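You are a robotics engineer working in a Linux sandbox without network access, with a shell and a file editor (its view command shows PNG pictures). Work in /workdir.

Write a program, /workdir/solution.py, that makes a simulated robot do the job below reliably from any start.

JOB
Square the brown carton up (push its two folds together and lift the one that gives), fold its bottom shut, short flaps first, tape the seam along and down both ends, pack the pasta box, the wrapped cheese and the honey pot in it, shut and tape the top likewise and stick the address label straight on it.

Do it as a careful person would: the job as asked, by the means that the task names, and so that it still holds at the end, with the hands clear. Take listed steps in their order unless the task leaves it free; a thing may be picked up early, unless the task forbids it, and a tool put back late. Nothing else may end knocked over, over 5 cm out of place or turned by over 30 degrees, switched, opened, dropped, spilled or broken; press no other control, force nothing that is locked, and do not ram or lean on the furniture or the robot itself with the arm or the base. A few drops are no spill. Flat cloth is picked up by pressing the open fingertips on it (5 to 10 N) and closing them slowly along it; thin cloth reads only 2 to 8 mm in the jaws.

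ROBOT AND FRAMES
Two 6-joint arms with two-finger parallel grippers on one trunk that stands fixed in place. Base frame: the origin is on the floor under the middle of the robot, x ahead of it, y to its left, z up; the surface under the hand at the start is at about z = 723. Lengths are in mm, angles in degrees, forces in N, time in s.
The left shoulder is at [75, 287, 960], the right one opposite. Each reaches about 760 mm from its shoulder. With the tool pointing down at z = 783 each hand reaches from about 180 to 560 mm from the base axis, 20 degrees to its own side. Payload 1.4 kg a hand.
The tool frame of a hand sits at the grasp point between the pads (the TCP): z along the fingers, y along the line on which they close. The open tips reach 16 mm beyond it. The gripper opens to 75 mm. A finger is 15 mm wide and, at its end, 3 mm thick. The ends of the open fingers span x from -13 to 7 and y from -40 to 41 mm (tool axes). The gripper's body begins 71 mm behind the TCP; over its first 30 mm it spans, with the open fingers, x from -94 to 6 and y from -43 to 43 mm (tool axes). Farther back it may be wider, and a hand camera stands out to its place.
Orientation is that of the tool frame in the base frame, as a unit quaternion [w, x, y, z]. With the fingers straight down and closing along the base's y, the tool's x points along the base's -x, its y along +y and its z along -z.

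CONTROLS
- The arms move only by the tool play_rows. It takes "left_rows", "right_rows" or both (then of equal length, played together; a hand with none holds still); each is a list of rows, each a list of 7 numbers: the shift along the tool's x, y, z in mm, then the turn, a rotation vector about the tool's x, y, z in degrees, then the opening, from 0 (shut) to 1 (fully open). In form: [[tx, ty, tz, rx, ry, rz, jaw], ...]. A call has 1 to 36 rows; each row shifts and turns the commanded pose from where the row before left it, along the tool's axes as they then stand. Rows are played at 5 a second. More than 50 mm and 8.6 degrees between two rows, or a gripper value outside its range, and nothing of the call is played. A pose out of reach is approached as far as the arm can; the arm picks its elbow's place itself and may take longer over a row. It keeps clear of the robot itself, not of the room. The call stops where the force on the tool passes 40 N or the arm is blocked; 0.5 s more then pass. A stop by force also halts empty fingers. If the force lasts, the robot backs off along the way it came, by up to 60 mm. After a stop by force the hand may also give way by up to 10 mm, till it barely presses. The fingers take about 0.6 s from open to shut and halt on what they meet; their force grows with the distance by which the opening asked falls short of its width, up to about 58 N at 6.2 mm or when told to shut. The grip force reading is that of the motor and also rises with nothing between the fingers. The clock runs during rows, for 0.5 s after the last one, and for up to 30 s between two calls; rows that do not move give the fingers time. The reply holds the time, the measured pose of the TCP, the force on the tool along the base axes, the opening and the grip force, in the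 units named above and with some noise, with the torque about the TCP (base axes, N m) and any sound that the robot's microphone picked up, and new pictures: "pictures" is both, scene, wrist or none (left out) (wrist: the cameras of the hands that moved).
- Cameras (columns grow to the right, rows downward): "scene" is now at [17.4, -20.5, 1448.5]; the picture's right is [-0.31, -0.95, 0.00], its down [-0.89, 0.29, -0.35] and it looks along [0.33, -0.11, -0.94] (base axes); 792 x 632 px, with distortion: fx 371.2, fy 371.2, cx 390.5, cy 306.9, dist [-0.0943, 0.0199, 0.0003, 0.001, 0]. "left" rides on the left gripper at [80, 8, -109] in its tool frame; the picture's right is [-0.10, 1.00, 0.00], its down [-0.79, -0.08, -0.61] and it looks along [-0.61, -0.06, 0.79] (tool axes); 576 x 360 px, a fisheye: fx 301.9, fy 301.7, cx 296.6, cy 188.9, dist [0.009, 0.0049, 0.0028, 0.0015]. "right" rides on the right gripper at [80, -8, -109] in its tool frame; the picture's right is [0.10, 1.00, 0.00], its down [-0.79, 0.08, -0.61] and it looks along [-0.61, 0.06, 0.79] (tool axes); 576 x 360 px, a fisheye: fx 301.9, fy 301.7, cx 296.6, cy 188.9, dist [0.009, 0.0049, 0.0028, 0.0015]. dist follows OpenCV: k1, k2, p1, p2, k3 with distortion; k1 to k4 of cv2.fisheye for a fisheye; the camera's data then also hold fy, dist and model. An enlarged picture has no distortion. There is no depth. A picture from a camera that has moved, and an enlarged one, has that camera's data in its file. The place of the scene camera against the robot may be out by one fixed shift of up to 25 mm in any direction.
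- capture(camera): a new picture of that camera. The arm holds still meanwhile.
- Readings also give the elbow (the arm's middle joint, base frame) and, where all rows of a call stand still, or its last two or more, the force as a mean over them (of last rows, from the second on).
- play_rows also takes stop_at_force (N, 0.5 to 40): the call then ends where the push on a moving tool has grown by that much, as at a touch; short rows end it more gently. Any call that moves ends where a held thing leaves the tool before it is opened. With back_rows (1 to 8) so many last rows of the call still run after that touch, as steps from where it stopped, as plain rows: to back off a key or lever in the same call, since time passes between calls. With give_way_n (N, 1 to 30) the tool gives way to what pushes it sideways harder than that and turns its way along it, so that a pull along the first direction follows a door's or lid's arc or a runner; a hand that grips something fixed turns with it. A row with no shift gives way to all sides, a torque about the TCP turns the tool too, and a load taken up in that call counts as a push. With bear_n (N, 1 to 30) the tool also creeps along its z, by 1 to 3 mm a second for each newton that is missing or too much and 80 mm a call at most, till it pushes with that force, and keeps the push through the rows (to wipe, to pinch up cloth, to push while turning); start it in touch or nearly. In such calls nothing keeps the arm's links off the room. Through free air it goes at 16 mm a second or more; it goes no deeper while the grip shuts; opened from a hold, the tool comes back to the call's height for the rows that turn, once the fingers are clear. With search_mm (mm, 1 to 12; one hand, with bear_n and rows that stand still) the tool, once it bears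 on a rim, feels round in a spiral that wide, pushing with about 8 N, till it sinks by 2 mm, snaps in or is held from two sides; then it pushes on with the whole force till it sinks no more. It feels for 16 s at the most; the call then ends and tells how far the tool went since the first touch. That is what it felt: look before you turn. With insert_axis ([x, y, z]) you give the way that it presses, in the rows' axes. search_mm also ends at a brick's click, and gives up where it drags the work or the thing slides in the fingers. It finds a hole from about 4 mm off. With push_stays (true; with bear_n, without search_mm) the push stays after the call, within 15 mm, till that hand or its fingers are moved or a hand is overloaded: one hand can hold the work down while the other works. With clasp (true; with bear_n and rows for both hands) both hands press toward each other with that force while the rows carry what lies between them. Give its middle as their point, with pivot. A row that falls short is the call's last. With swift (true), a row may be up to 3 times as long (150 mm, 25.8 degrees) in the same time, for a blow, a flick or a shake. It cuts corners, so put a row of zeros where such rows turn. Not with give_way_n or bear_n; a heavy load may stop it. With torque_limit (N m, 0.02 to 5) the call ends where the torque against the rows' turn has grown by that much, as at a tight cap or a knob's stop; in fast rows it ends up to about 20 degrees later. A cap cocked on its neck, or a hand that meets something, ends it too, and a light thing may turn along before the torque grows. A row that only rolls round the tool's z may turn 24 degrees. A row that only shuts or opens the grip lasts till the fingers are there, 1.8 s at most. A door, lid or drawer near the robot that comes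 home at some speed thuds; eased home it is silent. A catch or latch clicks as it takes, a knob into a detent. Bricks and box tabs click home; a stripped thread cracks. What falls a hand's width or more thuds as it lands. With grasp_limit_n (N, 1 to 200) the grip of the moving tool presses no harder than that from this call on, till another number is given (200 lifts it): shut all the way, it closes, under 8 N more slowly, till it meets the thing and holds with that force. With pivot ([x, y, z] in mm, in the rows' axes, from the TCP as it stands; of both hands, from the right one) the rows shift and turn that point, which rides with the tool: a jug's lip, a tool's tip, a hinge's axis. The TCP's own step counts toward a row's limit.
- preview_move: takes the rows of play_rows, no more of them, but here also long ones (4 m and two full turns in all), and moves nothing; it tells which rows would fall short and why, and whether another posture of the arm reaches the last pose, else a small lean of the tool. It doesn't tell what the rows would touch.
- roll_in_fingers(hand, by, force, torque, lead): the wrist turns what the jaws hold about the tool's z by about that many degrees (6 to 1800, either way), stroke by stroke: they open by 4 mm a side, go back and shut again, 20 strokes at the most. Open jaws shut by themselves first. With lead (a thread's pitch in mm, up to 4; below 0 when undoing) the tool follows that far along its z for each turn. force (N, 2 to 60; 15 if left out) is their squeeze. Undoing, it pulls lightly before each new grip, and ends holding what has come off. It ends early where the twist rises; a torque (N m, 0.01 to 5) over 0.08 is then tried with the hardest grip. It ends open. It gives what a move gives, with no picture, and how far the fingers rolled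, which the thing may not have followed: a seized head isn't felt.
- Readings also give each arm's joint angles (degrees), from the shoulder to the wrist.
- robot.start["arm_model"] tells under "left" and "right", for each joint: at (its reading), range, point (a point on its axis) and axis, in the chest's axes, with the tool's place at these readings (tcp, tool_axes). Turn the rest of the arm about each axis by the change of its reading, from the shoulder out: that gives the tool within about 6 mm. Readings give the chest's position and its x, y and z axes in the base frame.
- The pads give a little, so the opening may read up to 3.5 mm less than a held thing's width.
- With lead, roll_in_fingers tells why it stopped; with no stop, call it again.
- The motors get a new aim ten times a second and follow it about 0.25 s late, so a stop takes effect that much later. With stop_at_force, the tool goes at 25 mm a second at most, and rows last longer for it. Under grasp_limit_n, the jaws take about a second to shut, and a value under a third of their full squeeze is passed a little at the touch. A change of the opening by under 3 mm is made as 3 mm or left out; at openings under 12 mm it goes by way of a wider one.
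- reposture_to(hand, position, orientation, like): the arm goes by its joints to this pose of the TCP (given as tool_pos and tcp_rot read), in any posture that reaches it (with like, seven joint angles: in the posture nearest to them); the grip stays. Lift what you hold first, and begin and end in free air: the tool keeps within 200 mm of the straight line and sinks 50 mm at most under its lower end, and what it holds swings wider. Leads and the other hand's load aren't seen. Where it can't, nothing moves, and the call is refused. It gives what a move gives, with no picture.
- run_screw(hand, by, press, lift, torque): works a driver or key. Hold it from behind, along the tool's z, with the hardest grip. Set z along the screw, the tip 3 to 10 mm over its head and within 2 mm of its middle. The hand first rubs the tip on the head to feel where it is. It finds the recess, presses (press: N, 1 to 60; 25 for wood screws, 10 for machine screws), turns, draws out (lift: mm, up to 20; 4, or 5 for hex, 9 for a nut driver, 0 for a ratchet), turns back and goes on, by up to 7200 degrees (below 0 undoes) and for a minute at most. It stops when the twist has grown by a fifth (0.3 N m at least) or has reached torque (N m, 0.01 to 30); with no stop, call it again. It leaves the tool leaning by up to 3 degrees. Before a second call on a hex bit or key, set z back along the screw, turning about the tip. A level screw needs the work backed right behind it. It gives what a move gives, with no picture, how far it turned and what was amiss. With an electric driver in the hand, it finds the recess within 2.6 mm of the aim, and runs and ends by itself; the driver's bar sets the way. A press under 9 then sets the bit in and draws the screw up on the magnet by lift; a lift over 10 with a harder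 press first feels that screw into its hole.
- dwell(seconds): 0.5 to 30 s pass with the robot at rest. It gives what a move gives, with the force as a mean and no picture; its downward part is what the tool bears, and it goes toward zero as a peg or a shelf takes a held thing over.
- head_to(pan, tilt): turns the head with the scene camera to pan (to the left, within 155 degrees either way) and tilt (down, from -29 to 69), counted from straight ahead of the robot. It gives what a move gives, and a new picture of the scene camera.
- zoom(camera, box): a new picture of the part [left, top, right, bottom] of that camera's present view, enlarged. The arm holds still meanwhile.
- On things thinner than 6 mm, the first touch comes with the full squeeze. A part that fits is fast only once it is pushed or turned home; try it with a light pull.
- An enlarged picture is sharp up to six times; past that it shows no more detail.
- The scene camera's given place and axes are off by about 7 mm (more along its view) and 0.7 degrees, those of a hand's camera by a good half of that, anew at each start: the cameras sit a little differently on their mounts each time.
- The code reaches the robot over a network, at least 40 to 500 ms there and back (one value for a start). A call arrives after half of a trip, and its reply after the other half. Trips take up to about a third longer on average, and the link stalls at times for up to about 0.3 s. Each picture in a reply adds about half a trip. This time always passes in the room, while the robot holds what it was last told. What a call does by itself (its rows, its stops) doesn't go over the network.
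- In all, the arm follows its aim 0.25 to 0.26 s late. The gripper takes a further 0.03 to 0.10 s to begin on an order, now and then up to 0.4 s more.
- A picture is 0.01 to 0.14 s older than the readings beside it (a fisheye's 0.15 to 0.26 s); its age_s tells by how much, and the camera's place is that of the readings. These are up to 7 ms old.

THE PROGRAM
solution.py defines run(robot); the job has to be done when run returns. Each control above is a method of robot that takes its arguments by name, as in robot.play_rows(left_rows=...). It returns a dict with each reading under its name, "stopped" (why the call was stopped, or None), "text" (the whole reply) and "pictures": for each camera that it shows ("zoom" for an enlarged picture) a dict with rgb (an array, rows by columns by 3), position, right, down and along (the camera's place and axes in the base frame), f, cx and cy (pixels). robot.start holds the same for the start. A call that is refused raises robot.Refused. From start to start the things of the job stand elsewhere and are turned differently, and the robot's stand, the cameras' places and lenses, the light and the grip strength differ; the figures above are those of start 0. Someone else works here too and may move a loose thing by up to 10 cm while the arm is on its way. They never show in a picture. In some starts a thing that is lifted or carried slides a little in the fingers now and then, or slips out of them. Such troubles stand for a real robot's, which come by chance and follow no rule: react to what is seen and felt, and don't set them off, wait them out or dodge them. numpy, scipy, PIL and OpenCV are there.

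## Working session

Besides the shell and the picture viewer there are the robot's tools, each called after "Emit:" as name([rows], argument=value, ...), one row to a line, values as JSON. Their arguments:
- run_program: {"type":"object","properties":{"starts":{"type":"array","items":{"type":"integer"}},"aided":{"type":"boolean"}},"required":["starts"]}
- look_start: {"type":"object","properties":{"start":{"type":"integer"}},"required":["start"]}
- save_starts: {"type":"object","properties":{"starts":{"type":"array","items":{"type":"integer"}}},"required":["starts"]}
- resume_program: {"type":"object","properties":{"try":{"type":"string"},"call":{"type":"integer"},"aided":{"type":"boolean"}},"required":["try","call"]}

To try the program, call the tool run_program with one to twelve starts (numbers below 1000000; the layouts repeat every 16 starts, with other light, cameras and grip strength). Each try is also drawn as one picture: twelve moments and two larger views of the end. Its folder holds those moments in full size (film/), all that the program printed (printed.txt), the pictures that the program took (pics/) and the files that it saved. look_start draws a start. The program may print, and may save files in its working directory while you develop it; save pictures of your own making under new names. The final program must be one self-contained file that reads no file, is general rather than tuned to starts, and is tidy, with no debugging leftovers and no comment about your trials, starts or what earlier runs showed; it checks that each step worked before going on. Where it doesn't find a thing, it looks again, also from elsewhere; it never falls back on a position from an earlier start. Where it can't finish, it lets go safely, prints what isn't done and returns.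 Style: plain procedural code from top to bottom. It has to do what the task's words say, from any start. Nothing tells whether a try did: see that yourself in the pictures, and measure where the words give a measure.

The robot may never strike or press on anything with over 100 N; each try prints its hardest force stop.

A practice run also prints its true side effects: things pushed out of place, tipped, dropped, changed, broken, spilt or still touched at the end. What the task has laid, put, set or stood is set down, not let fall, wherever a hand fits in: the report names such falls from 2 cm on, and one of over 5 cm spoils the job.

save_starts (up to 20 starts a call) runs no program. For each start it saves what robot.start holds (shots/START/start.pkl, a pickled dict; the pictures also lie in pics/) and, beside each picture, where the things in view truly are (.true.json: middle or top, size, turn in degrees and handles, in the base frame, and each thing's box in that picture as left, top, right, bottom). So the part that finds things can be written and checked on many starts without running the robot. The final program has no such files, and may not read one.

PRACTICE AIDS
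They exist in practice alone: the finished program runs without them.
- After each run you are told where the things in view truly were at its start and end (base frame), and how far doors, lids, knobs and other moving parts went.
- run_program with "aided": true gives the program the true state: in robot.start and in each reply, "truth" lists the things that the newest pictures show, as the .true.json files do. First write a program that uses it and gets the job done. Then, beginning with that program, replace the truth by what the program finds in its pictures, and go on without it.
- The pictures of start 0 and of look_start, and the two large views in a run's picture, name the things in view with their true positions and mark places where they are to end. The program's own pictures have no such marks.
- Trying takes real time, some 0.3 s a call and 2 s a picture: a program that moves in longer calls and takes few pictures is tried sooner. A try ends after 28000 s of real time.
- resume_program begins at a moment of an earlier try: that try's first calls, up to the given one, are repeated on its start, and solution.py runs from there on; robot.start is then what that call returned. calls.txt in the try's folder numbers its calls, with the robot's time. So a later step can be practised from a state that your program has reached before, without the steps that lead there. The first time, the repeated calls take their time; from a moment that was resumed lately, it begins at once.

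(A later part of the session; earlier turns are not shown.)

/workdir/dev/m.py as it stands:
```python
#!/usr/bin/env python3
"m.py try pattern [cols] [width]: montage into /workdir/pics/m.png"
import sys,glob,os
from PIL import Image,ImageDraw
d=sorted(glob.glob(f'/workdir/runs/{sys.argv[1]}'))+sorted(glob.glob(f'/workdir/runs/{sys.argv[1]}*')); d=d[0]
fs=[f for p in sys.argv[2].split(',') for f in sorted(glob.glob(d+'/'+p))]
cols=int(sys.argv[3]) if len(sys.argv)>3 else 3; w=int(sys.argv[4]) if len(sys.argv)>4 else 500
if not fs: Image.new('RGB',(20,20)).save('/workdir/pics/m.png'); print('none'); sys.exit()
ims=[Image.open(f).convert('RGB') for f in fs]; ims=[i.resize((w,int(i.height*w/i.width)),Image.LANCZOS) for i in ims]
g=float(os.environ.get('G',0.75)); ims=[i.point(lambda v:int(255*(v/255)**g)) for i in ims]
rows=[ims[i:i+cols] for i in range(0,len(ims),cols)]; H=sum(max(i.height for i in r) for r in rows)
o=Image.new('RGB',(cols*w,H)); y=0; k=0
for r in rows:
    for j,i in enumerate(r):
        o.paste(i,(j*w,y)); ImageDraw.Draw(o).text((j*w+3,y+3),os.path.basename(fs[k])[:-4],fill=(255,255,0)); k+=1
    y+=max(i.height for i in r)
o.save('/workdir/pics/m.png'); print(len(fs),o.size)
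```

```bash
cd /workdir && cut -c1-190 runs/092_start12/log.txt; python dev/m.py 092_start12 "s6[2-9]*.jpg" 5 330
```

```text
  saw label 1 [667. 311.] -6 err [ 3. -2.] -1 0.62 0.83 105
  open #605 (('true', ([224., 212.,  20.]), 68, 0), [794.0, 796.0]) gap 29.9 [1. 1. 3.] [3. 1. 1.] [-1.  1. -2.]
  shut #608 (('true', ([225., 212.,  26.]), 67, 0), [795.0, 808.0]) gap 0.5 [3. 1. 8.] [3. 2. 1.] [-1.  0. -0.]
  track 0.39 65 [-3.3 -1.9  0. ] -2.3 | [514.  43. 776.] 16 [511.  45. 776.] yaw 17
  lay #619 (('true', ([ 2., 36., 62.]), -89, 3), [827.0, 846.0]) gap 0.5 [ 0. -1.  4.] [3. 2. 1.] [ 0.  0. -1.]
  lean (32, 30, 0) -3.1
  press #625 (('true', ([ 2., 37., 60.]), -90, 1), [827.0, 842.0]) gap 0.5 [-1.  0. -0.] [-7.  0.  9.] [ 9. -6. 21.]
  wipe #628 (('true', ([ 1., 36., 58.]), -89, 1), [827.0, 838.0]) gap 3.1 [-7.  3. -3.] [24.  3. 20.] [14. -2. 17.]
  opened #631 (('true', ([ 1., 36., 58.]), -89, 4), [827.0, 838.0]) gap 9.1 [-7.  3. -0.] [23.  4. 21.] [14. -2. 19.]
  out #634 (('true', ([ 0., 36., 52.]), -89, 0), [827.0, 828.0]) gap 9.6 [-0.  6.  1.] [-14.  -5.  -3.] [ 1. -1. 15.]
  left #638 (('true', ([ 0., 36., 52.]), -89, 0), [827.0, 828.0]) gap 10.1 [-4.  1. -3.] [-13.  -3.  -4.] [-1. -3. 12.]
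  done #643 (('true', ([ 0., 36., 52.]), -89, 0), [828.0, 828.0]) gap 10.1 [-2. -1. -2.] [ 6.  1. -2.] [ 0.  1. -3.]
MARK stick_label 646 t 1353
END
9 (1650, 526)
```

View /workdir/pics/m.png

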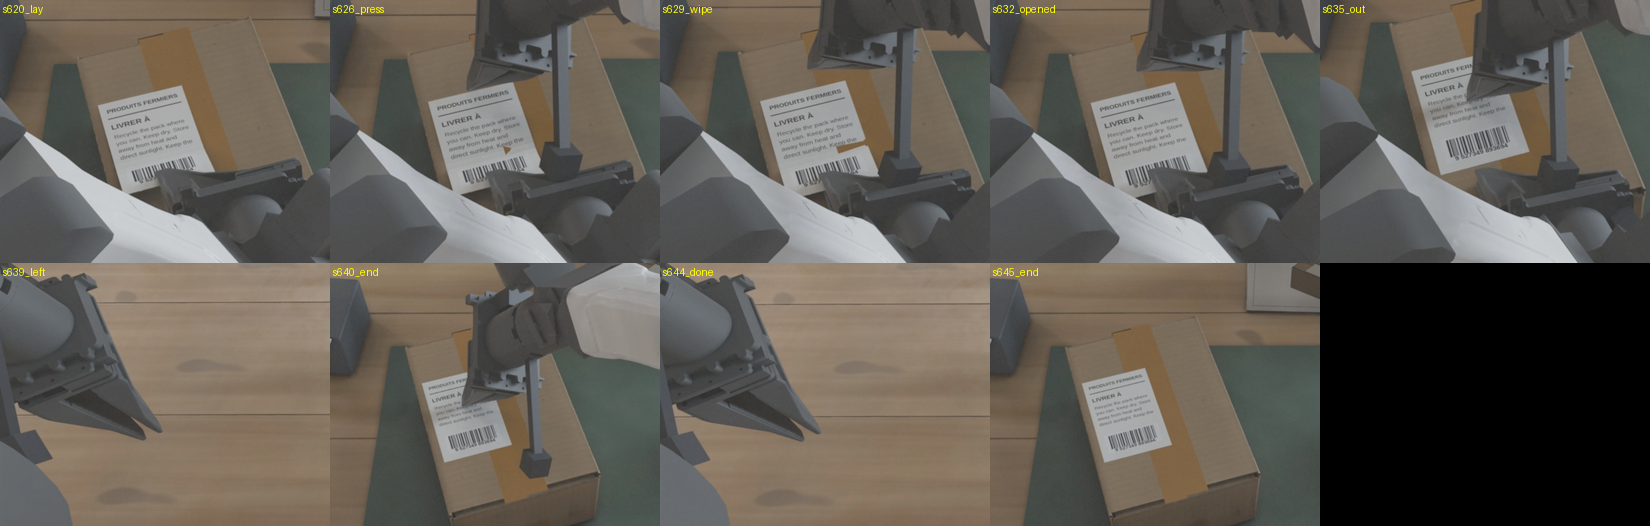

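```bash
cd /workdir && wc -l src/*.py dev/*.py | tail -60 && cat src/a_geometry.py src/b_motion.py
```

```text
    13 dev/s7.py
     9 dev/s8.py
    12 dev/s9.py
    11 dev/su.py
    26 dev/t1.py
    30 dev/t10.py
    16 dev/t11.py
    11 dev/t12.py
    12 dev/t13.py
    13 dev/t14.py
    15 dev/t15.py
    34 dev/t16.py
    13 dev/t17.py
    22 dev/t18.py
    25 dev/t19.py
    13 dev/t2.py
    13 dev/t20.py
    22 dev/t21.py
    18 dev/t22.py
    18 dev/t23.py
    12 dev/t24.py
    26 dev/t25.py
    16 dev/t26.py
    22 dev/t27.py
    14 dev/t28.py
     3 dev/t28b.py
    18 dev/t29.py
    15 dev/t3.py
    11 dev/t30.py
     9 dev/t31.py
    20 dev/t32.py
    19 dev/t33.py
    12 dev/t34.py
    19 dev/t35.py
     4 dev/t36.py
    13 dev/t37.py
    15 dev/t38.py
    14 dev/t39.py
    13 dev/t4.py
    13 dev/t40.py
    14 dev/t41.py
    17 dev/t42.py
    13 dev/t43.py
    31 dev/t44.py
    25 dev/t45.py
    19 dev/t5.py
     9 dev/t6.py
    32 dev/t7.py
    24 dev/t8.py
    20 dev/t9.py
     8 dev/v1.py
    10 dev/v2.py
    10 dev/v3.py
    17 dev/v4.py
    80 dev/vis.py
    17 dev/x1.py
    12 dev/x2.py
    19 dev/x3.py
    97 dev/z_dev.py
  4448 total
"""Squares up, shuts, tapes, packs and labels a carton with two arms.

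Lengths are in mm, angles in degrees and forces in N. All places are in the frame in which the
scene camera and both arms are brought to agree at the start; it lies close to the base frame.
"""
import re

import cv2
import numpy as np
from scipy.optimize import least_squares
from scipy.spatial.transform import Rotation

X, Y, Z = np.eye(3)
SIDE = {"left": 1, "right": -1}
OTHER = {"left": "right", "right": "left"}
TABLE_Z, MAT_Z = 720.0, 723.0


class Trouble(Exception):
    """A step did not go as it should."""


class Slip(Trouble):
    """A held thing has left the fingers."""


# ---------------------------------------------------------------- geometry

def vec(*values):
    return np.array(values, float)


def norm(v):
    return np.linalg.norm(v, axis=-1)


def unit(v):
    return v / norm(v)


def sin(angle):
    return np.sin(np.radians(angle))


def cos(angle):
    return np.cos(np.radians(angle))


def heading(v):
    return np.degrees(np.arctan2(v[1], v[0]))


def wrapped(angle, period=360):
    return (angle + period / 2) % period - period / 2


def turn(vector):
    """The rotation matrix of a rotation vector."""
    return cv2.Rodrigues(np.radians(vector))[0]


def turn_of(matrix):
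    """The rotation vector of a rotation matrix."""
    return np.degrees(Rotation.from_matrix(matrix).as_rotvec())


def frame(z, y):
    """Axes with the given z, and with y as near as it can be to the given one."""
    z = unit(z)
    y = unit(y - z * (z @ y))
    return np.column_stack([np.cross(y, z), y, z])


def pointing(hand, pitch=0, roll=0, spin=0, yaw=0):
    """Tool axes: from straight down, pitched ahead, rolled to the middle and spun about the fingers."""
    s = SIDE[hand]
    return turn(Z * yaw) @ turn(-X * s * roll) @ turn(-Y * pitch) @ frame(-Z, Y) @ turn(-Z * s * spin)


def block(low, high):
    """An upright solid between two corners. A solid is its middle, its axes and its half sizes."""
    low, high = vec(*low), vec(*high)
    return (low + high) / 2, np.eye(3), (high - low) / 2


def gap_to_solids(balls, solids):
    middle, axes, half = (np.array(part) for part in zip(*solids))
    beyond = np.abs((balls[None, :, :3] - middle[:, None]) @ axes) - half[:, None]
    return (norm(np.maximum(beyond, 0)) + np.minimum(beyond.max(2), 0) - balls[:, 3]).min()


def gap_to_balls(a, b):
    return (norm(a[:, None, :3] - b[None, :, :3]) - a[:, None, 3] - b[None, :, 3]).min()


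def carried(balls, place, axes):
    """Balls (x, y, z, radius) that are given in a frame of their own, set at its place."""
    return np.column_stack([place + balls[:, :3] @ axes.T, balls[:, 3]])


# ---------------------------------------------------------------- the arms

LOWEST = vec(-148, -88, 2, -88, 2, -118)
HIGHEST = vec(173, 118, 175, 88, 178, 118)
STIFFNESS = vec(300, 200, 210, 12.5, 12.9, 9.7)  # N m per radian
ROOT = {hand: vec(60, 300 * s, 960) for hand, s in SIDE.items()}
SHOULDER, UPPER_ARM, FOREARM, WRIST, BEND = 20.0, 264.0, 252.2, 74.0, 13.76
WRIST_TO_TCP = vec(44, 0, 166.6)
TCP, TIP = vec(0, 0, 0), vec(-1, 0, 16)
JAW_SPAN = 75.0
HEAD = block((-120, -110, 0), (110, 110, 1550))
OWN_BODY = [block((-200, -445, 0), (160, 445, 862))] + [block((0, y - 62, 0), (122, y + 62, 1010)) for y in (-300, 300)]


def chain(hand, q):
    """For joint angles q: the TCP, the tool's axes, a point on each joint's axis, and these axes."""
    s = SIDE[hand]
    out = vec(cos(q[0]), -s * sin(q[0]), 0)
    across = vec(-out[1], out[0], 0)
    pitch = q[1] + q[2] + q[3]
    upper, fore, last, fifth = (sin(a) * out + cos(a) * Z for a in (q[1], q[1] + q[2] - BEND, pitch, pitch - 90))
    shoulder = ROOT[hand] + SHOULDER * out
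    elbow = shoulder + UPPER_ARM * upper
    knuckle = elbow + FOREARM * fore
    wrist = knuckle + WRIST * last
    z = sin(q[4]) * last - s * cos(q[4]) * across
    side = sin(q[4]) * across + s * cos(q[4]) * last
    axes = np.column_stack([-fifth * cos(q[5]) - s * side * sin(q[5]), side * cos(q[5]) - s * fifth * sin(q[5]), z])
    points = np.array([ROOT[hand], shoulder, elbow, knuckle, wrist, wrist])
    return wrist + axes @ WRIST_TO_TCP, axes, points, np.array([-s * Z, across, across, across, s * fifth, -s * z])


def joints_for(hand, place, axes):
    """The joint angles, elbow up, for a pose of the TCP."""
    s = SIDE[hand]
    wrist = place - axes @ WRIST_TO_TCP - ROOT[hand]
    bearing = heading(wrist)
    out = vec(cos(bearing), sin(bearing), 0)
    z = axes[:, 2]
    pitch = wrapped(heading((z[2], z @ out)) - 135) + 135
    fifth = sin(pitch) * Z - cos(pitch) * out
    ahead, up = norm(wrist[:2]) - SHOULDER - WRIST * sin(pitch), wrist[2] - WRIST * cos(pitch)
    stretch = (ahead ** 2 + up ** 2 - UPPER_ARM ** 2 - FOREARM ** 2) / (2 * UPPER_ARM * FOREARM)
    elbow = np.degrees(np.arccos(np.clip(stretch, -1, 1)))
    shoulder = heading((up, ahead)) - heading((UPPER_ARM + FOREARM * cos(elbow), FOREARM * sin(elbow)))
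    swing = np.degrees(np.arcsin(np.clip(z[1] * out[0] - z[0] * out[1], -1, 1)))
    spin = heading((-fifth @ axes[:, 0], fifth @ axes[:, 1]))
    return vec(-s * bearing, shoulder, elbow + BEND, pitch - shoulder - elbow - BEND, 90 + s * swing, -s * spin)


def levers(hand, q, at):
    """How far the tool's point `at` goes for a radian of each joint."""
    place, axes, points, joint_axes = chain(hand, q)
    return np.cross(joint_axes, place + axes @ at - points)


def spare(hand, q):
    """About how many degrees are left to the joints' limits, to full stretch and to the robot's own body."""
    place, axes, points, _ = chain(hand, q)
    balls = np.vstack([carried(hand_balls(hand, 40), place, axes), np.column_stack([points[3:5], (45, 36)])])
    ahead = (points[4] - points[0]) @ unit(points[1] - points[0])
    return min((q - LOWEST).min(), (HIGHEST - q).min(), q[2] - BEND - 12, q[1] + 45, ahead / 4 - 10, gap_to_solids(balls, OWN_BODY) / 2 - 2)


def hand_balls(hand, jaw):
    """Balls that fill the hand, in its own frame; the first three are its camera."""
    s = SIDE[hand]
    balls = [(85, 8 * s, -122, 22), (45, 4 * s, -128, 8), (10, 2 * s, -130, 8), (-44, 0, -135, 31), (-78, 0, -110, 18)]
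    balls += [(x, y, -86, 20) for x in (-76, -44, -12) for y in (-25, 25)]
    balls += [(x, y, -77, 8) for x in (-88, -58, -28, 0) for y in (-37, 37)]
    finger = ((-1, 1, 10, 6), (-4, 3, -4, 8), (-4, 6, -22, 10), (-22, 6, -28, 10), (-6, 10, -44, 13),
              (-36, 10, -46, 13), (-6, 13, -62, 14), (-42, 13, -64, 14), (-80, 13, -66, 14))
    return np.array(balls + [(x, k * (jaw / 2 + y), z, r) for x, y, z, r in finger for k in (-1, 1)], float)


def arm_balls(hand, q):
    """Balls that fill the arm's links."""
    _, _, points, axes = chain(hand, q)
    _, shoulder, elbow, knuckle, wrist, _ = points
    fifth = SIDE[hand] * axes[4]
    bulge = elbow + 60 * turn(axes[1] * (q[1] + q[2] - 90)) @ Z
    balls = [(*p, 42) for p in np.linspace(shoulder, elbow, 6)[1:]] + [(*p, 36) for p in np.linspace(bulge, knuckle, 7)]
    return np.array(balls + [(*knuckle, 45), (*(knuckle + wrist) / 2 + 35 * fifth, 38), (*wrist + 50 * fifth, 38), (*wrist, 36)])


# ---------------------------------------------------------------- moving

LINK = {"robot": None, "reading": None, "heard": []}
WORLD = {"scene": (np.eye(3), np.zeros(3)), "mat": vec(420, 0, MAT_Z), "carton": None, "things": {}, "pan": None}
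ARM = {hand: {} for hand in SIDE}


def call(name, **arguments):
    """Uses one of the robot's controls, and keeps its readings and what it heard."""
    try:
        reply = getattr(LINK["robot"], name)(**arguments)
    except LINK["robot"].Refused as refusal:
        raise Trouble(f"{name} was refused: {refusal}")
    if "left_tool_pos" in reply:
        LINK["reading"] = reply
    for line in reply["text"].splitlines():
        if line.startswith("heard:"):
            LINK["heard"] += [sound.strip() for sound in line[6:].split(",")]
    return reply


def read_pose(hand):
    w, x, y, z = LINK["reading"][hand + "_tcp_rot"]
    return vec(*LINK["reading"][hand + "_tool_pos"]), Rotation.from_quat([x, y, z, w]).as_matrix()


def read_joints(hand):
    return joints_for(hand, *read_pose(hand))


def read_gap(hand):
    return LINK["reading"][hand + "_finger_gap"]


def true_pose(hand, q, errors=None):
    """Where the tool is when the joints read q. Errors: six of the joints, then shift and tilt of the root."""
    errors = ARM[hand]["errors"] if errors is None else errors
    place, axes = chain(hand, q + errors[:6])[:2]
    tilt = turn(vec(*errors[9:11], 0))
    return ROOT[hand] + errors[6:9] + tilt @ (place - ROOT[hand]), tilt @ axes


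def pose_of(hand):
    return true_pose(hand, read_joints(hand))


def where(hand, at=TIP):
    place, axes = pose_of(hand)
    return place + axes @ at


def way(place, axes, jaw=None, at=TIP, push=np.zeros(3)):
    """A way point: the tool's point `at` is at the place and pushes with a force; the jaws' gap is in mm."""
    return {"place": place, "axes": axes, "jaw": jaw, "at": at, "push": push}


def shifted(point, shift=np.zeros(3), **changes):
    return {**point, "place": point["place"] + shift, **changes}


def aim(hand, shift=np.zeros(3), **changes):
    """The way point that the hand was last sent to, with changes."""
    return shifted(ARM[hand]["aim"], shift, **changes)


def joints_at(hand, point):
    """What the joints read at a way point."""
    errors = ARM[hand]["errors"]
    untilt = turn(vec(*errors[9:11], 0)).T
    place = point["place"] - point["axes"] @ point["at"] - ROOT[hand] - errors[6:9]
    return joints_for(hand, ROOT[hand] + untilt @ place, untilt @ point["axes"]) - errors[:6]


def way_at(hand, q, jaw, at=TIP):
    place, axes = true_pose(hand, q)
    return way(place + axes @ at, axes, jaw, at)


def led_joints(hand, point):
    """The joint angles that bring the soft arm to a way point: they lead by what each joint bears."""
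    q, load = joints_at(hand, point), ARM[hand]["load"]
    torque = levers(hand, q, point["at"]) @ point["push"]
    if load:
        torque += levers(hand, q, load["middle"]) @ Z * load["weight"]
    return q + np.degrees(torque / 1000 / STIFFNESS)


def command_for(hand, point):
    """The joint angles to ask for; where the wrist is at a limit, the point keeps its place and the tool leans."""
    wanted = led_joints(hand, point) + ARM[hand]["trim"]
    q = np.clip(wanted, LOWEST + 0.7, HIGHEST - 0.7)
    lever = levers(hand, q, point["at"])
    q[:3] += np.linalg.lstsq(lever[:3].T, (wanted - q) @ lever, rcond=0.05)[0]
    return q


def take_over(hand):
    """Goes on from where the hand is, as the robot does at the start and after a stop."""
    arm = ARM[hand]
    arm["sent"] = read_pose(hand)
    arm["aim"] = way_at(hand, read_joints(hand), arm["aim"]["jaw"], arm["aim"]["at"])


def rows_for(hand, points):
    """Rows, each with the pose that it asks for, one list of them for each way point."""
    place, axes = ARM[hand]["sent"]
    for point in points:
        new_place, new_axes = chain(hand, command_for(hand, point))[:2]
        shift, twist = new_place - place, turn_of(axes.T @ new_axes)
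        yield place, axes, shift, twist, float(np.clip(point["jaw"] / JAW_SPAN, 0, 1))
        place, axes = new_place, new_axes
    ARM[hand]["sent"], ARM[hand]["aim"] = (place, axes), point


def play(paths, rest=0, **options):
    """Plays lists of way points, one a row, for one hand or both, and waits for `rest` seconds."""
    paths = {hand: points + points[-1:] * round(5 * rest) for hand, points in paths.items()}
    rows, point_of_row = {hand: [] for hand in paths}, []
    for index, together in enumerate(zip(*[list(rows_for(hand, points)) for hand, points in paths.items()])):
        parts = int(max(max(norm(step[2]) / 48, norm(step[3]) / 8.3) for step in together)) + 1
        point_of_row += [index] * parts
        for hand, (_, axes, shift, twist, jaw) in zip(paths, together):
            for k in range(parts):
                along = (axes @ turn(twist * k / parts)).T @ shift
                rows[hand].append([*map(float, along / parts), *map(float, twist / parts), jaw])
    for first in range(0, len(point_of_row), 36):
        reply = call("play_rows", **{hand + "_rows": rows[hand][first:first + 36] for hand in paths}, **options)
        if reply["stopped"] or "out of reach" in reply["text"]:
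            for hand in paths:
                take_over(hand)
            loose = re.search(r"row (\d+) \((left|right) hand\): the held thing left", reply["text"])
            if not loose:
                raise Trouble(reply["stopped"] or "a pose was out of reach")
            wait(1.5)
            if read_gap(loose[2]) < 0.8:
                raise Slip(f"the {loose[2]} hand has lost its hold")
            done = point_of_row[min(first + int(loose[1]), len(point_of_row)) - 1]
            return play({hand: points[done:] for hand, points in paths.items()}, **options)


def move(paths, mm=20, deg=5, **options):
    """Moves one hand or both straight through their way points, by at most mm and deg a row."""
    last = {hand: ARM[hand]["aim"] for hand in paths}
    fine = {hand: [] for hand in paths}
    for together in zip(*paths.values()):
        legs = {}
        for hand, b in zip(paths, together):
            a = last[hand]
            a = shifted(a, a["axes"] @ (b["at"] - a["at"]), at=b["at"])
            last[hand] = b = {**b, "jaw": a["jaw"] if b["jaw"] is None else b["jaw"]}
            legs[hand] = a, b, turn_of(a["axes"].T @ b["axes"])
        count = max(max((norm(b["place"] - a["place"]) + 2 * norm(b["push"] - a["push"])) / mm, norm(twist) / deg)
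                    for a, b, twist in legs.values())
        for t in np.linspace(0, 1, int(count + 2 - 1e-6) if count > 1 else 2)[1:]:
            for hand, (a, b, twist) in legs.items():
                blend = {key: a[key] + (b[key] - a[key]) * t for key in ("place", "jaw", "push")}
                fine[hand].append({**b, **blend, "axes": a["axes"] @ turn(twist * t)})
    play(fine, **options)


def wait(seconds):
    while seconds > 0:
        call("dwell", seconds=float(np.clip(seconds, 0.5, 30)))
        seconds -= 30


def lag(hand):
    """How far a hand is from its aim."""
    return where(hand, aim(hand)["at"]) - aim(hand)["place"]


def settle(*hands, within=1.0):
    """Brings free hands to their aim: what the joints fall short by is added to the command."""
    for _ in range(4):
        if all(norm(lag(hand)) < within for hand in hands):
            return
        for hand in hands:
            short = joints_at(hand, aim(hand)) - read_joints(hand)
            ARM[hand]["trim"] = np.clip(ARM[hand]["trim"] + 0.8 * short, -6, 6)
        play({hand: [aim(hand)] for hand in hands}, rest=0.6)


def body_balls(hand, q, jaw, loaded=True):
    """Balls that fill the hand, what it holds and the arm."""
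    own = [hand_balls(hand, jaw)] + ([ARM[hand]["load"]["balls"]] if loaded and ARM[hand]["load"] else [])
    return np.vstack([carried(np.vstack(own), *true_pose(hand, q)), arm_balls(hand, q)])


def surroundings(but=None):
    """The things beside the mat as solids; whatever stands behind the mat counts as one wall that leans back."""
    x, y, _ = WORLD["mat"]
    solids = [block((near + back, -700, 0), (1200, left, top)) for back, top in ((0, 850), (30, 1000))
              for near, left in ((max(x + 180, 605), min(y, x - 410) + 10), (x + 180, y - 100))]
    return solids + [solid for name, thing in WORLD["things"].items() if name != but for solid in thing["solids"]]


def obstacles():
    """All that a hand on its way keeps clear of. Till the things are found, the table counts as higher."""
    table = block((WORLD["mat"][0] - 185, -700, 0), (1200, 900, MAT_Z if WORLD["things"] else 800))
    return [table, HEAD] + surroundings() + (list(boards(WORLD["carton"]).values()) if WORLD["carton"] else [])


def ease(hand, points, solids=None):
    """How well the way points suit an arm: its spare degrees, or half its room (mm) if that is less."""
    least = np.inf
    for point in points:
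        least = min(least, spare(hand, led_joints(hand, point)))
        if solids and least > -10:
            least = min(least, gap_to_solids(body_balls(hand, joints_at(hand, point), point["jaw"] or 0), solids) / 2)
    return least


def choose(choices, worth, enough=7):
    """The first of the choices that is worth enough, or else the best."""
    best, most = None, -np.inf
    for choice in choices:
        value = worth(choice)
        if value > most:
            best, most = choice, value
        if most >= enough:
            break
    return best, most


def room_for(hand, jaw):
    """A function that tells how much room (mm) the arm has at given joint angles."""
    solids, other = obstacles(), OTHER[hand]
    other_arm = body_balls(other, read_joints(other), read_gap(other))

    def room(q):
        balls = body_balls(hand, q, jaw)
        return min(gap_to_solids(balls, solids), gap_to_balls(balls, other_arm), 20 + 4 * spare(hand, q))
    return room


def route(hand, corners, pace):
    """Joint angles, one set a row, that ease from corner to corner."""
    path = []
    for a, b in zip(corners, corners[1:]):
        poses = [chain(hand, q)[:2] for q in np.linspace(a, b, 5)]
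        length = sum(max(norm(p1 - p0) / 36, norm(turn_of(r0.T @ r1)) / 6.5) for (p0, r0), (p1, r1) in zip(poses, poses[1:]))
        t = np.linspace(0, 1, int(1.25 * length / pace) + 3)[1:]
        path += list(a + np.outer(t - 0.3 * np.sin(2 * np.pi * t) / (2 * np.pi), b - a))
    return path


def travel(hand, point, rest=0.6):
    """Takes a hand through free air to a way point, round whatever stands between."""
    jaw = aim(hand)["jaw"] if point["jaw"] is None else point["jaw"]
    start, end = (np.clip(joints_at(hand, p), LOWEST, HIGHEST) for p in (aim(hand), point))
    room = room_for(hand, max(jaw, read_gap(hand)))
    ends = [(chain(hand, q)[0], room(q)) for q in (start, end)]
    load = ARM[hand]["load"]

    def lack(q):
        place, axes = chain(hand, q)[:2]
        wanted = min(22, *(there - 3 + 0.15 * norm(place - end_place) for end_place, there in ends))
        lean = np.degrees(np.arccos(np.clip(axes[2] @ load["up"], -1, 1))) - 40 if load and "up" in load else 0
        return max(wanted - room(q), lean)

    dice = np.random.default_rng(0)
    best, least = None, np.inf
    for attempt in range(600):
        stops = np.linspace(start, end, 2 + (attempt > 0) + (attempt > 150))
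        stops[1:-1] += dice.normal(size=stops[1:-1].shape) * min(6 + attempt / 5, 30)
        path = route(hand, stops, 0.65 if load else 1)
        worst = 0
        for k in dice.permutation(len(path)):
            worst = max(worst, lack(path[k]))
            if worst >= least:
                break
        if worst < least:
            best, least = path, worst
        if least <= 0:
            break
    if least > 15:
        raise Trouble(f"the {hand} arm finds no way")
    ARM[hand]["trim"] = np.zeros(6)
    play({hand: [way_at(hand, q, jaw) for q in best[:-1]] + [{**point, "jaw": jaw}]}, rest=rest)


def park(*hands):
    """Takes the hands out to the sides, clear of the scene camera's view."""
    for hand in hands or SIDE:
        point = way(vec(330, 520 * SIDE[hand], 1000), pointing(hand, 10, yaw=35 * SIDE[hand]))
        if norm(aim(hand)["place"] - point["place"]) > 60:
            travel(hand, point, rest=0)
```

```bash
cd /workdir && cat src/n_label.py src/y_run.py dev/z_dev.py dev/mk.py
```

```text
# ---------------------------------------------------------------- the label

LABEL_ASIDE, LABEL_GRIP = 38, -41


def label_way(place, axes, pitch, swing, jaw=0):
    """The left fingertips at a place, nearly level and one above the other, for a label that has these axes."""
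    return way(place, axes @ pointing("left", pitch, 0, -90, swing), jaw)


def laying_ways(carton, pitch, swing):
    """The label's free end comes down first, and the rest is laid toward the robot."""
    return [label_way(on_top(carton, LABEL_GRIP + ahead, LABEL_ASIDE, up), carton["axes"], pitch, swing)
            for ahead, up in ((24, 95), (21, 58), (10, 36), (3, 19), (0, 6))]


def take_label():
    """Pinches the end of the label that juts from the feeder and peels it off; gives the hand's pitch and swing."""
    def pinch(label, pitch, swing):
        return label_way(label["place"] + label["axes"] @ vec(LABEL_GRIP, 0, 74), label["axes"], pitch, swing, 30)

    def worth(choice):
        solids = surroundings(but="label") + list(boards(WORLD["carton"]).values()) + obstacles()[:1]
        return min(ease("left", [drawn_back(pinch(label, *choice), *back) for back in ((0, 0), (50, 0), (50, 70))], solids),
                   ease("left", laying_ways(WORLD["carton"], *choice)))

    for _ in range(4):
        label = find_thing("label")
        choice = choose([(pitch, swing) for swing in (0, 12, -12, 24, -24) for pitch in (68, 62)], worth, 8)[0]
        travel("left", drawn_back(pinch(label, *choice), 50), rest=1)
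        settle("left", within=1.5)
        move({"left": [pinch(label, *choice)]}, mm=8, rest=1)
        #D lab('open')
        move({"left": [aim("left", jaw=0)]}, grasp_limit_n=20, rest=1)
        #D lab('shut')
        move({"left": [aim("left", up * Z - back * label["axes"][:, 0]) for back, up in ((3, 15), (10, 35), (25, 60), (45, 95))]}, mm=6)
        ARM["left"]["load"] = {"weight": 0, "middle": TIP, "balls": np.array([(x, 30, z, 24) for x in (-20, 20) for z in (50, 90)], float)}
        return choice
    raise Trouble("the label is not caught")


def smoothing_way(carton, lean, along, aside, up=0, newtons=0):
    axes = pointing("right", *lean, yaw_of(carton))
    return way(on_top(carton, along, LABEL_ASIDE + aside, up), axes, 0, TIP + vec(8, 3, 0) * np.tanh(-4 * axes[2]), -newtons * Z)


def stick_label():
    choice = take_label()
    path = laying_ways(WORLD["carton"], *choice)
    travel("left", path[0])
    carton = track_carton(WORLD["carton"])
    path = laying_ways(carton, *choice)
    move({"left": path[:1]}, rest=0.6)
    settle("left", within=1.5)
    move({"left": path[1:]}, mm=5, rest=0.4)
    #D lab('lay')
    ARM["left"]["load"] = None
    room = room_for("right", 0)

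    def worth(lean):
        return min(ease("right", [smoothing_way(carton, lean, along, aside, up, 7) for along in (-50, 50) for aside in (-26, 26) for up in (0, 40)]),
                   room(joints_at("right", smoothing_way(carton, lean, 10, 0, 40))) / 3)

    lean, value = choose([(pitch, roll, spin) for roll in (30, 40, 20) for pitch in (25, 32, 40) for spin in (0, -45)], worth, 5)
    #D print('  lean', lean, value)
    travel("right", smoothing_way(carton, lean, 46, 0, 40))
    settle("right", within=2)
    move({"right": [smoothing_way(carton, lean, 46, 0, 3), smoothing_way(carton, lean, 46, 0, 0, 7)]}, mm=6, rest=0.6)
    #D lab('press')
    move({"right": [smoothing_way(carton, lean, 10, 0, 0, 7)]}, mm=5, rest=0.4)
    #D lab('wipe')
    move({"left": [aim("left", jaw=10)]}, rest=0.8)
    #D lab('opened')
    move({"left": [aim("left", -45 * carton["axes"][:, 0])]}, mm=5)
    #D lab('out')
    move({"left": [drawn_back(aim("left"), 40, 40)]})
    park("left")
    #D lab('left'); shot('end', on_top(carton, 0), 150)
    move({"right": [smoothing_way(carton, lean, -50, 0, 0, 7), smoothing_way(carton, lean, -50, 0, 25)]}, mm=5)
    park()
    #D lab('done'); shot('end', on_top(carton, 0), 150)
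# ---------------------------------------------------------------- the job

STEPS = (("measuring the arms", calibrate), ("finding the things", survey), ("squaring the carton up", square_up),
         ("standing it up", stand_up), ("folding its bottom shut", fold_bottom), ("taping its bottom", tape_bottom),
         ("turning it over", turn_over), ("packing it", pack), ("folding its top shut", fold_top), ("taping its top", tape_top),
         ("sticking the label on", stick_label))


def begin(robot):
    LINK.update(robot=robot, reading=robot.start)
    for hand in SIDE:
        ARM[hand].update(errors=USUAL_ERRORS, trim=np.zeros(6), load=None, aim={"jaw": JAW_SPAN, "at": TIP})
        take_over(hand)

# ================================================================ dev hooks
import pickle, time, traceback
np.set_printoptions(precision=1,suppress=True,linewidth=220)
_log=open('log.txt','w')
def _fmt(x): return '%.1f'%x if isinstance(x,(float,np.floating)) else str(x)
def print(*a): _log.write(' '.join(map(_fmt,a)).replace('np.float64','').replace('array','')+'\n'); _log.flush()
TRUTH={}; NCALL=[0]; SHOTS=[0]
_call=call
def call(name,**k):
    try: r=_call(name,**k)
    except Trouble as e: print('  REFUSED',NCALL[0],str(e)[:200]); raise
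    NCALL[0]+=1
    for e in r.get('truth') or []: TRUTH[e['name'].replace('brown carton ','')]=e
    t=[l for l in r['text'].split('\n') if not l.startswith(('clock','stops so','left_','right_','chest','head','pictures','left joints','right joints','truth','heard: rip'))]
    if name=='play_rows' and t and 'as much as was asked' not in t[0]: print('  TEXT',NCALL[0],' | '.join(t)[:160])
    return r
def T(n,k='centre'): return vec(*TRUTH[n][k])
def refresh(): call('capture',camera='scene')
def angles():
    g=lambda k:f"{TRUTH[k]['now']:.0f}" if k in TRUTH else '?'
    return 'wall '+g('left wall')+' B '+' '.join(g(f'{a} bottom flap') for a in('left','right','front','back'))+' T '+' '.join(g(f'{a} top flap') for a in('left','right','front','back'))
def true_carton():
    try:
        P=[T(f'{k} {e} flap','pivot') for k in('front','back') for e in('bottom','top')]; a=T('front bottom flap','axis')
        return '%s yaw %.0f'%(np.mean(P,0).round(),wrapped(heading(a),180))
    except KeyError: return '?'
def tell(tag,*a):
    if TRUTH: refresh()
    print(' ',tag,'#%d'%NCALL[0],*a,'|',true_carton(),angles())
def force(h): return vec(*LINK['reading'][h+'_ft_force']).round()
def off(h): return (where(h,aim(h)['at'])-aim(h)['place']).round()
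def save(name,pic,pts=None,solids=()):
    im=(255*(np.clip(np.exp(pic['light'])-12,0,255)/255)**0.8).astype(np.uint8)[:,:,::-1].copy()
    if pts is not None:
        for u,v in project(pic,pts[in_view(pic,pts,solids)]): cv2.circle(im,(int(u*8),int(v*8)),9,(0,255,255),-1,cv2.LINE_AA,3)
    cv2.imwrite('s%03d_%s.jpg'%(NCALL[0],name.replace(' ','')),im)
def shot(name,place=None,half=260):
    save(name,scene_picture(place if place is not None else WORLD['carton']['middle'] if WORLD['carton'] else WORLD['mat'],half))
def stash(name,**d):
    if 'picture' in d: d['picture']={k:v for k,v in d['picture'].items() if k not in('light','slopes')}
    pickle.dump(dict(d,truth=dict(TRUTH),call=NCALL[0]),open('d%03d_%s.pkl'%(NCALL[0],name.replace(' ','')),'wb'))
def mark(name):
    call('dwell',seconds=0.5)
    W={k:({a:b for a,b in v.items() if a not in('light','slopes')} if k=='view' else v) for k,v in WORLD.items()}
    pickle.dump(dict(ARM=ARM,WORLD=W,heard=LINK['heard'],T=TRUTH,n=NCALL[0],name=name,clock=LINK['reading']['clock']),open(f'mark_{name}.pkl','wb'))
    print('MARK',name,NCALL[0],'t',round(LINK['reading']['clock']))
def run(robot):
    begin(robot); steps=[s for s in STEPS]
    names=[s[1].__name__ for s in steps]; first=0
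    if STATE:
        for h in SIDE: ARM[h].update(STATE['ARM'][h])
        WORLD.update(STATE['WORLD']); LINK['heard']=STATE['heard']; TRUTH.update(STATE['T']); NCALL[0]=STATE['n']
        if STATE['name'] in names: first=names.index(STATE['name'])+1
    todo=[globals()[n] for n in PLAN] if PLAN else [s[1] for s in steps[first:]]
    try:
        for step in todo:
            step(); mark(step.__name__)
            if step.__name__==LAST: break
        print('END')
    except Trouble as e:
        print('FAILED',step.__name__,NCALL[0],e)
        try: tell('fail'); shot('fail')
        except Exception: pass
    except Exception: print('CRASH',traceback.format_exc()[-700:])
    if not KEEP_HEAD: call('head_to',pan=150,tilt=0)
NAMES={'tape gun':'red tape gun','label':'address label'}
def seen_thing(name,t,n=1):
    e=TRUTH.get(NAMES.get(name,name)); d='?'
    if e: d='%s %.0f'%((t['place']-vec(*(e['handles'][0] if 'gun' in name else e['centre'])))[:2].round(),wrapped(t['yaw']-e['yaw']-(90 if name=='label' else 0),180)*(name!='honey pot'))
    print('  saw',name[:7],n,t['place'][:2].round(),round(t['yaw']),'err',d,'%.2f %.2f'%(t['share'],t['colour']),t['count'])
def seen_carton(picture,guess,c,near,far,shear,flaps):
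    e=carton_edges(c,bent_creases(guess)); save('carton',picture,e[0],e[2]); stash('carton',picture=picture,guess=guess,found=c,shear=shear,flaps=flaps)
    print('  carton #%d'%NCALL[0],c['middle'].round(),'yaw %.0f sh %.0f'%(yaw_of(c),c['shear']),c['upper'].round(),'%.2f %.2f'%(near['share'],far['share']),'|',true_carton(),angles())
def true_grasp():
    if 'red tape gun' not in TRUTH: return ''
    refresh(); e=TRUTH['red tape gun']; p,R=pose_of('right'); a,b=vec(*e['handles'][0]),vec(*e['centre'])
    return 'true',R.T@(a-p),R.T@(b-a)
def in_carton(name):
    try:
        P=[T(f'{k} {e} flap','pivot') for k in('front','back') for e in('bottom','top')]; yaw=wrapped(heading(T('front bottom flap','axis')),180); e=TRUTH[name]
        return 'true',((vec(*e['centre'])-np.mean(P,0))@turn(Z*yaw)).round(),round(wrapped(e['yaw']-yaw,180)),e.get('tilt')
    except KeyError: return '?'

def roller(tag,*a):
    c=WORLD['carton']; t='?'
    if TRUTH:
        refresh(); e=TRUTH['red tape gun']; H=vec(*e['handles'][0]); d=unit(vec(*e['centre'])-H); G=pose_of('right')[1]@ARM['right']['load']['pose'][1]
        G=Rotation.from_rotvec(np.cross(G@unit(vec(93.4,17.5,0)),d)).as_matrix()@G; R=H+G@vec(235,-34,0)
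        P=[T(f'{k} {e} flap','pivot') for k in('front','back') for e in('bottom','top')]; yaw=wrapped(heading(T('front bottom flap','axis')),180)
        t=((R-np.mean(P,0))@turn(Z*yaw)-53*Z).round()
    print(' ',tag,'#%d'%NCALL[0],*a,'read',roller_at(c).round(),'true',t,'rip',heard('rip'),heard('snap'),'|',true_carton(),angles()[5:])

def lab(tag):
    e='?'
    if TRUTH: refresh(); e=TRUTH['address label']; e=in_carton('address label'),e['foot_top_z']
    print(' ',tag,'#%d'%NCALL[0],e,'gap',read_gap('left'),off('left'),off('right'),force('right')); shot(tag,where('left')+40*X,110)
#!/usr/bin/env python3
"mk.py [final] [last=step] [from=try:mark] [plan=a,b] [with=file]: builds solution.py"
import sys,glob,pickle,base64,re
o=dict(a.split('=') if '=' in a else (a,1) for a in sys.argv[1:])
src=''.join(open(f).read().rstrip('\n')+'\n\n\n' for f in sorted(glob.glob('/workdir/src/[a-y]_*.py'))).rstrip('\n')+'\n'
if 'final' in o: out=re.sub(r'(?m)^ *#D .*\n','',src)
else:
    out=src.replace('#D ','')+open('/workdir/dev/z_dev.py').read()
    for w in filter(None,o.get('with','').split(',')): out+=open('/workdir/dev/%s.py'%w).read()
    st='None'
    if 'from' in o:
        t,m=o['from'].split(':'); f=glob.glob(f'/workdir/runs/{t}/mark_{m}.pkl')[0]; raw=open(f,'rb').read(); print(f.split('/')[3],'call',pickle.loads(raw)['n'])
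        st=f'pickle.loads(__import__("base64").b64decode({base64.b64encode(raw)!r}))'
    out+=f"\nSTATE={st}\nLAST={o.get('last')!r}\nPLAN={o['plan'].split(',') if 'plan' in o else None!r}\nKEEP_HEAD={'head' in o}\n"
compile(out,'solution.py','exec'); open('/workdir/solution.py','w').write(out)
```

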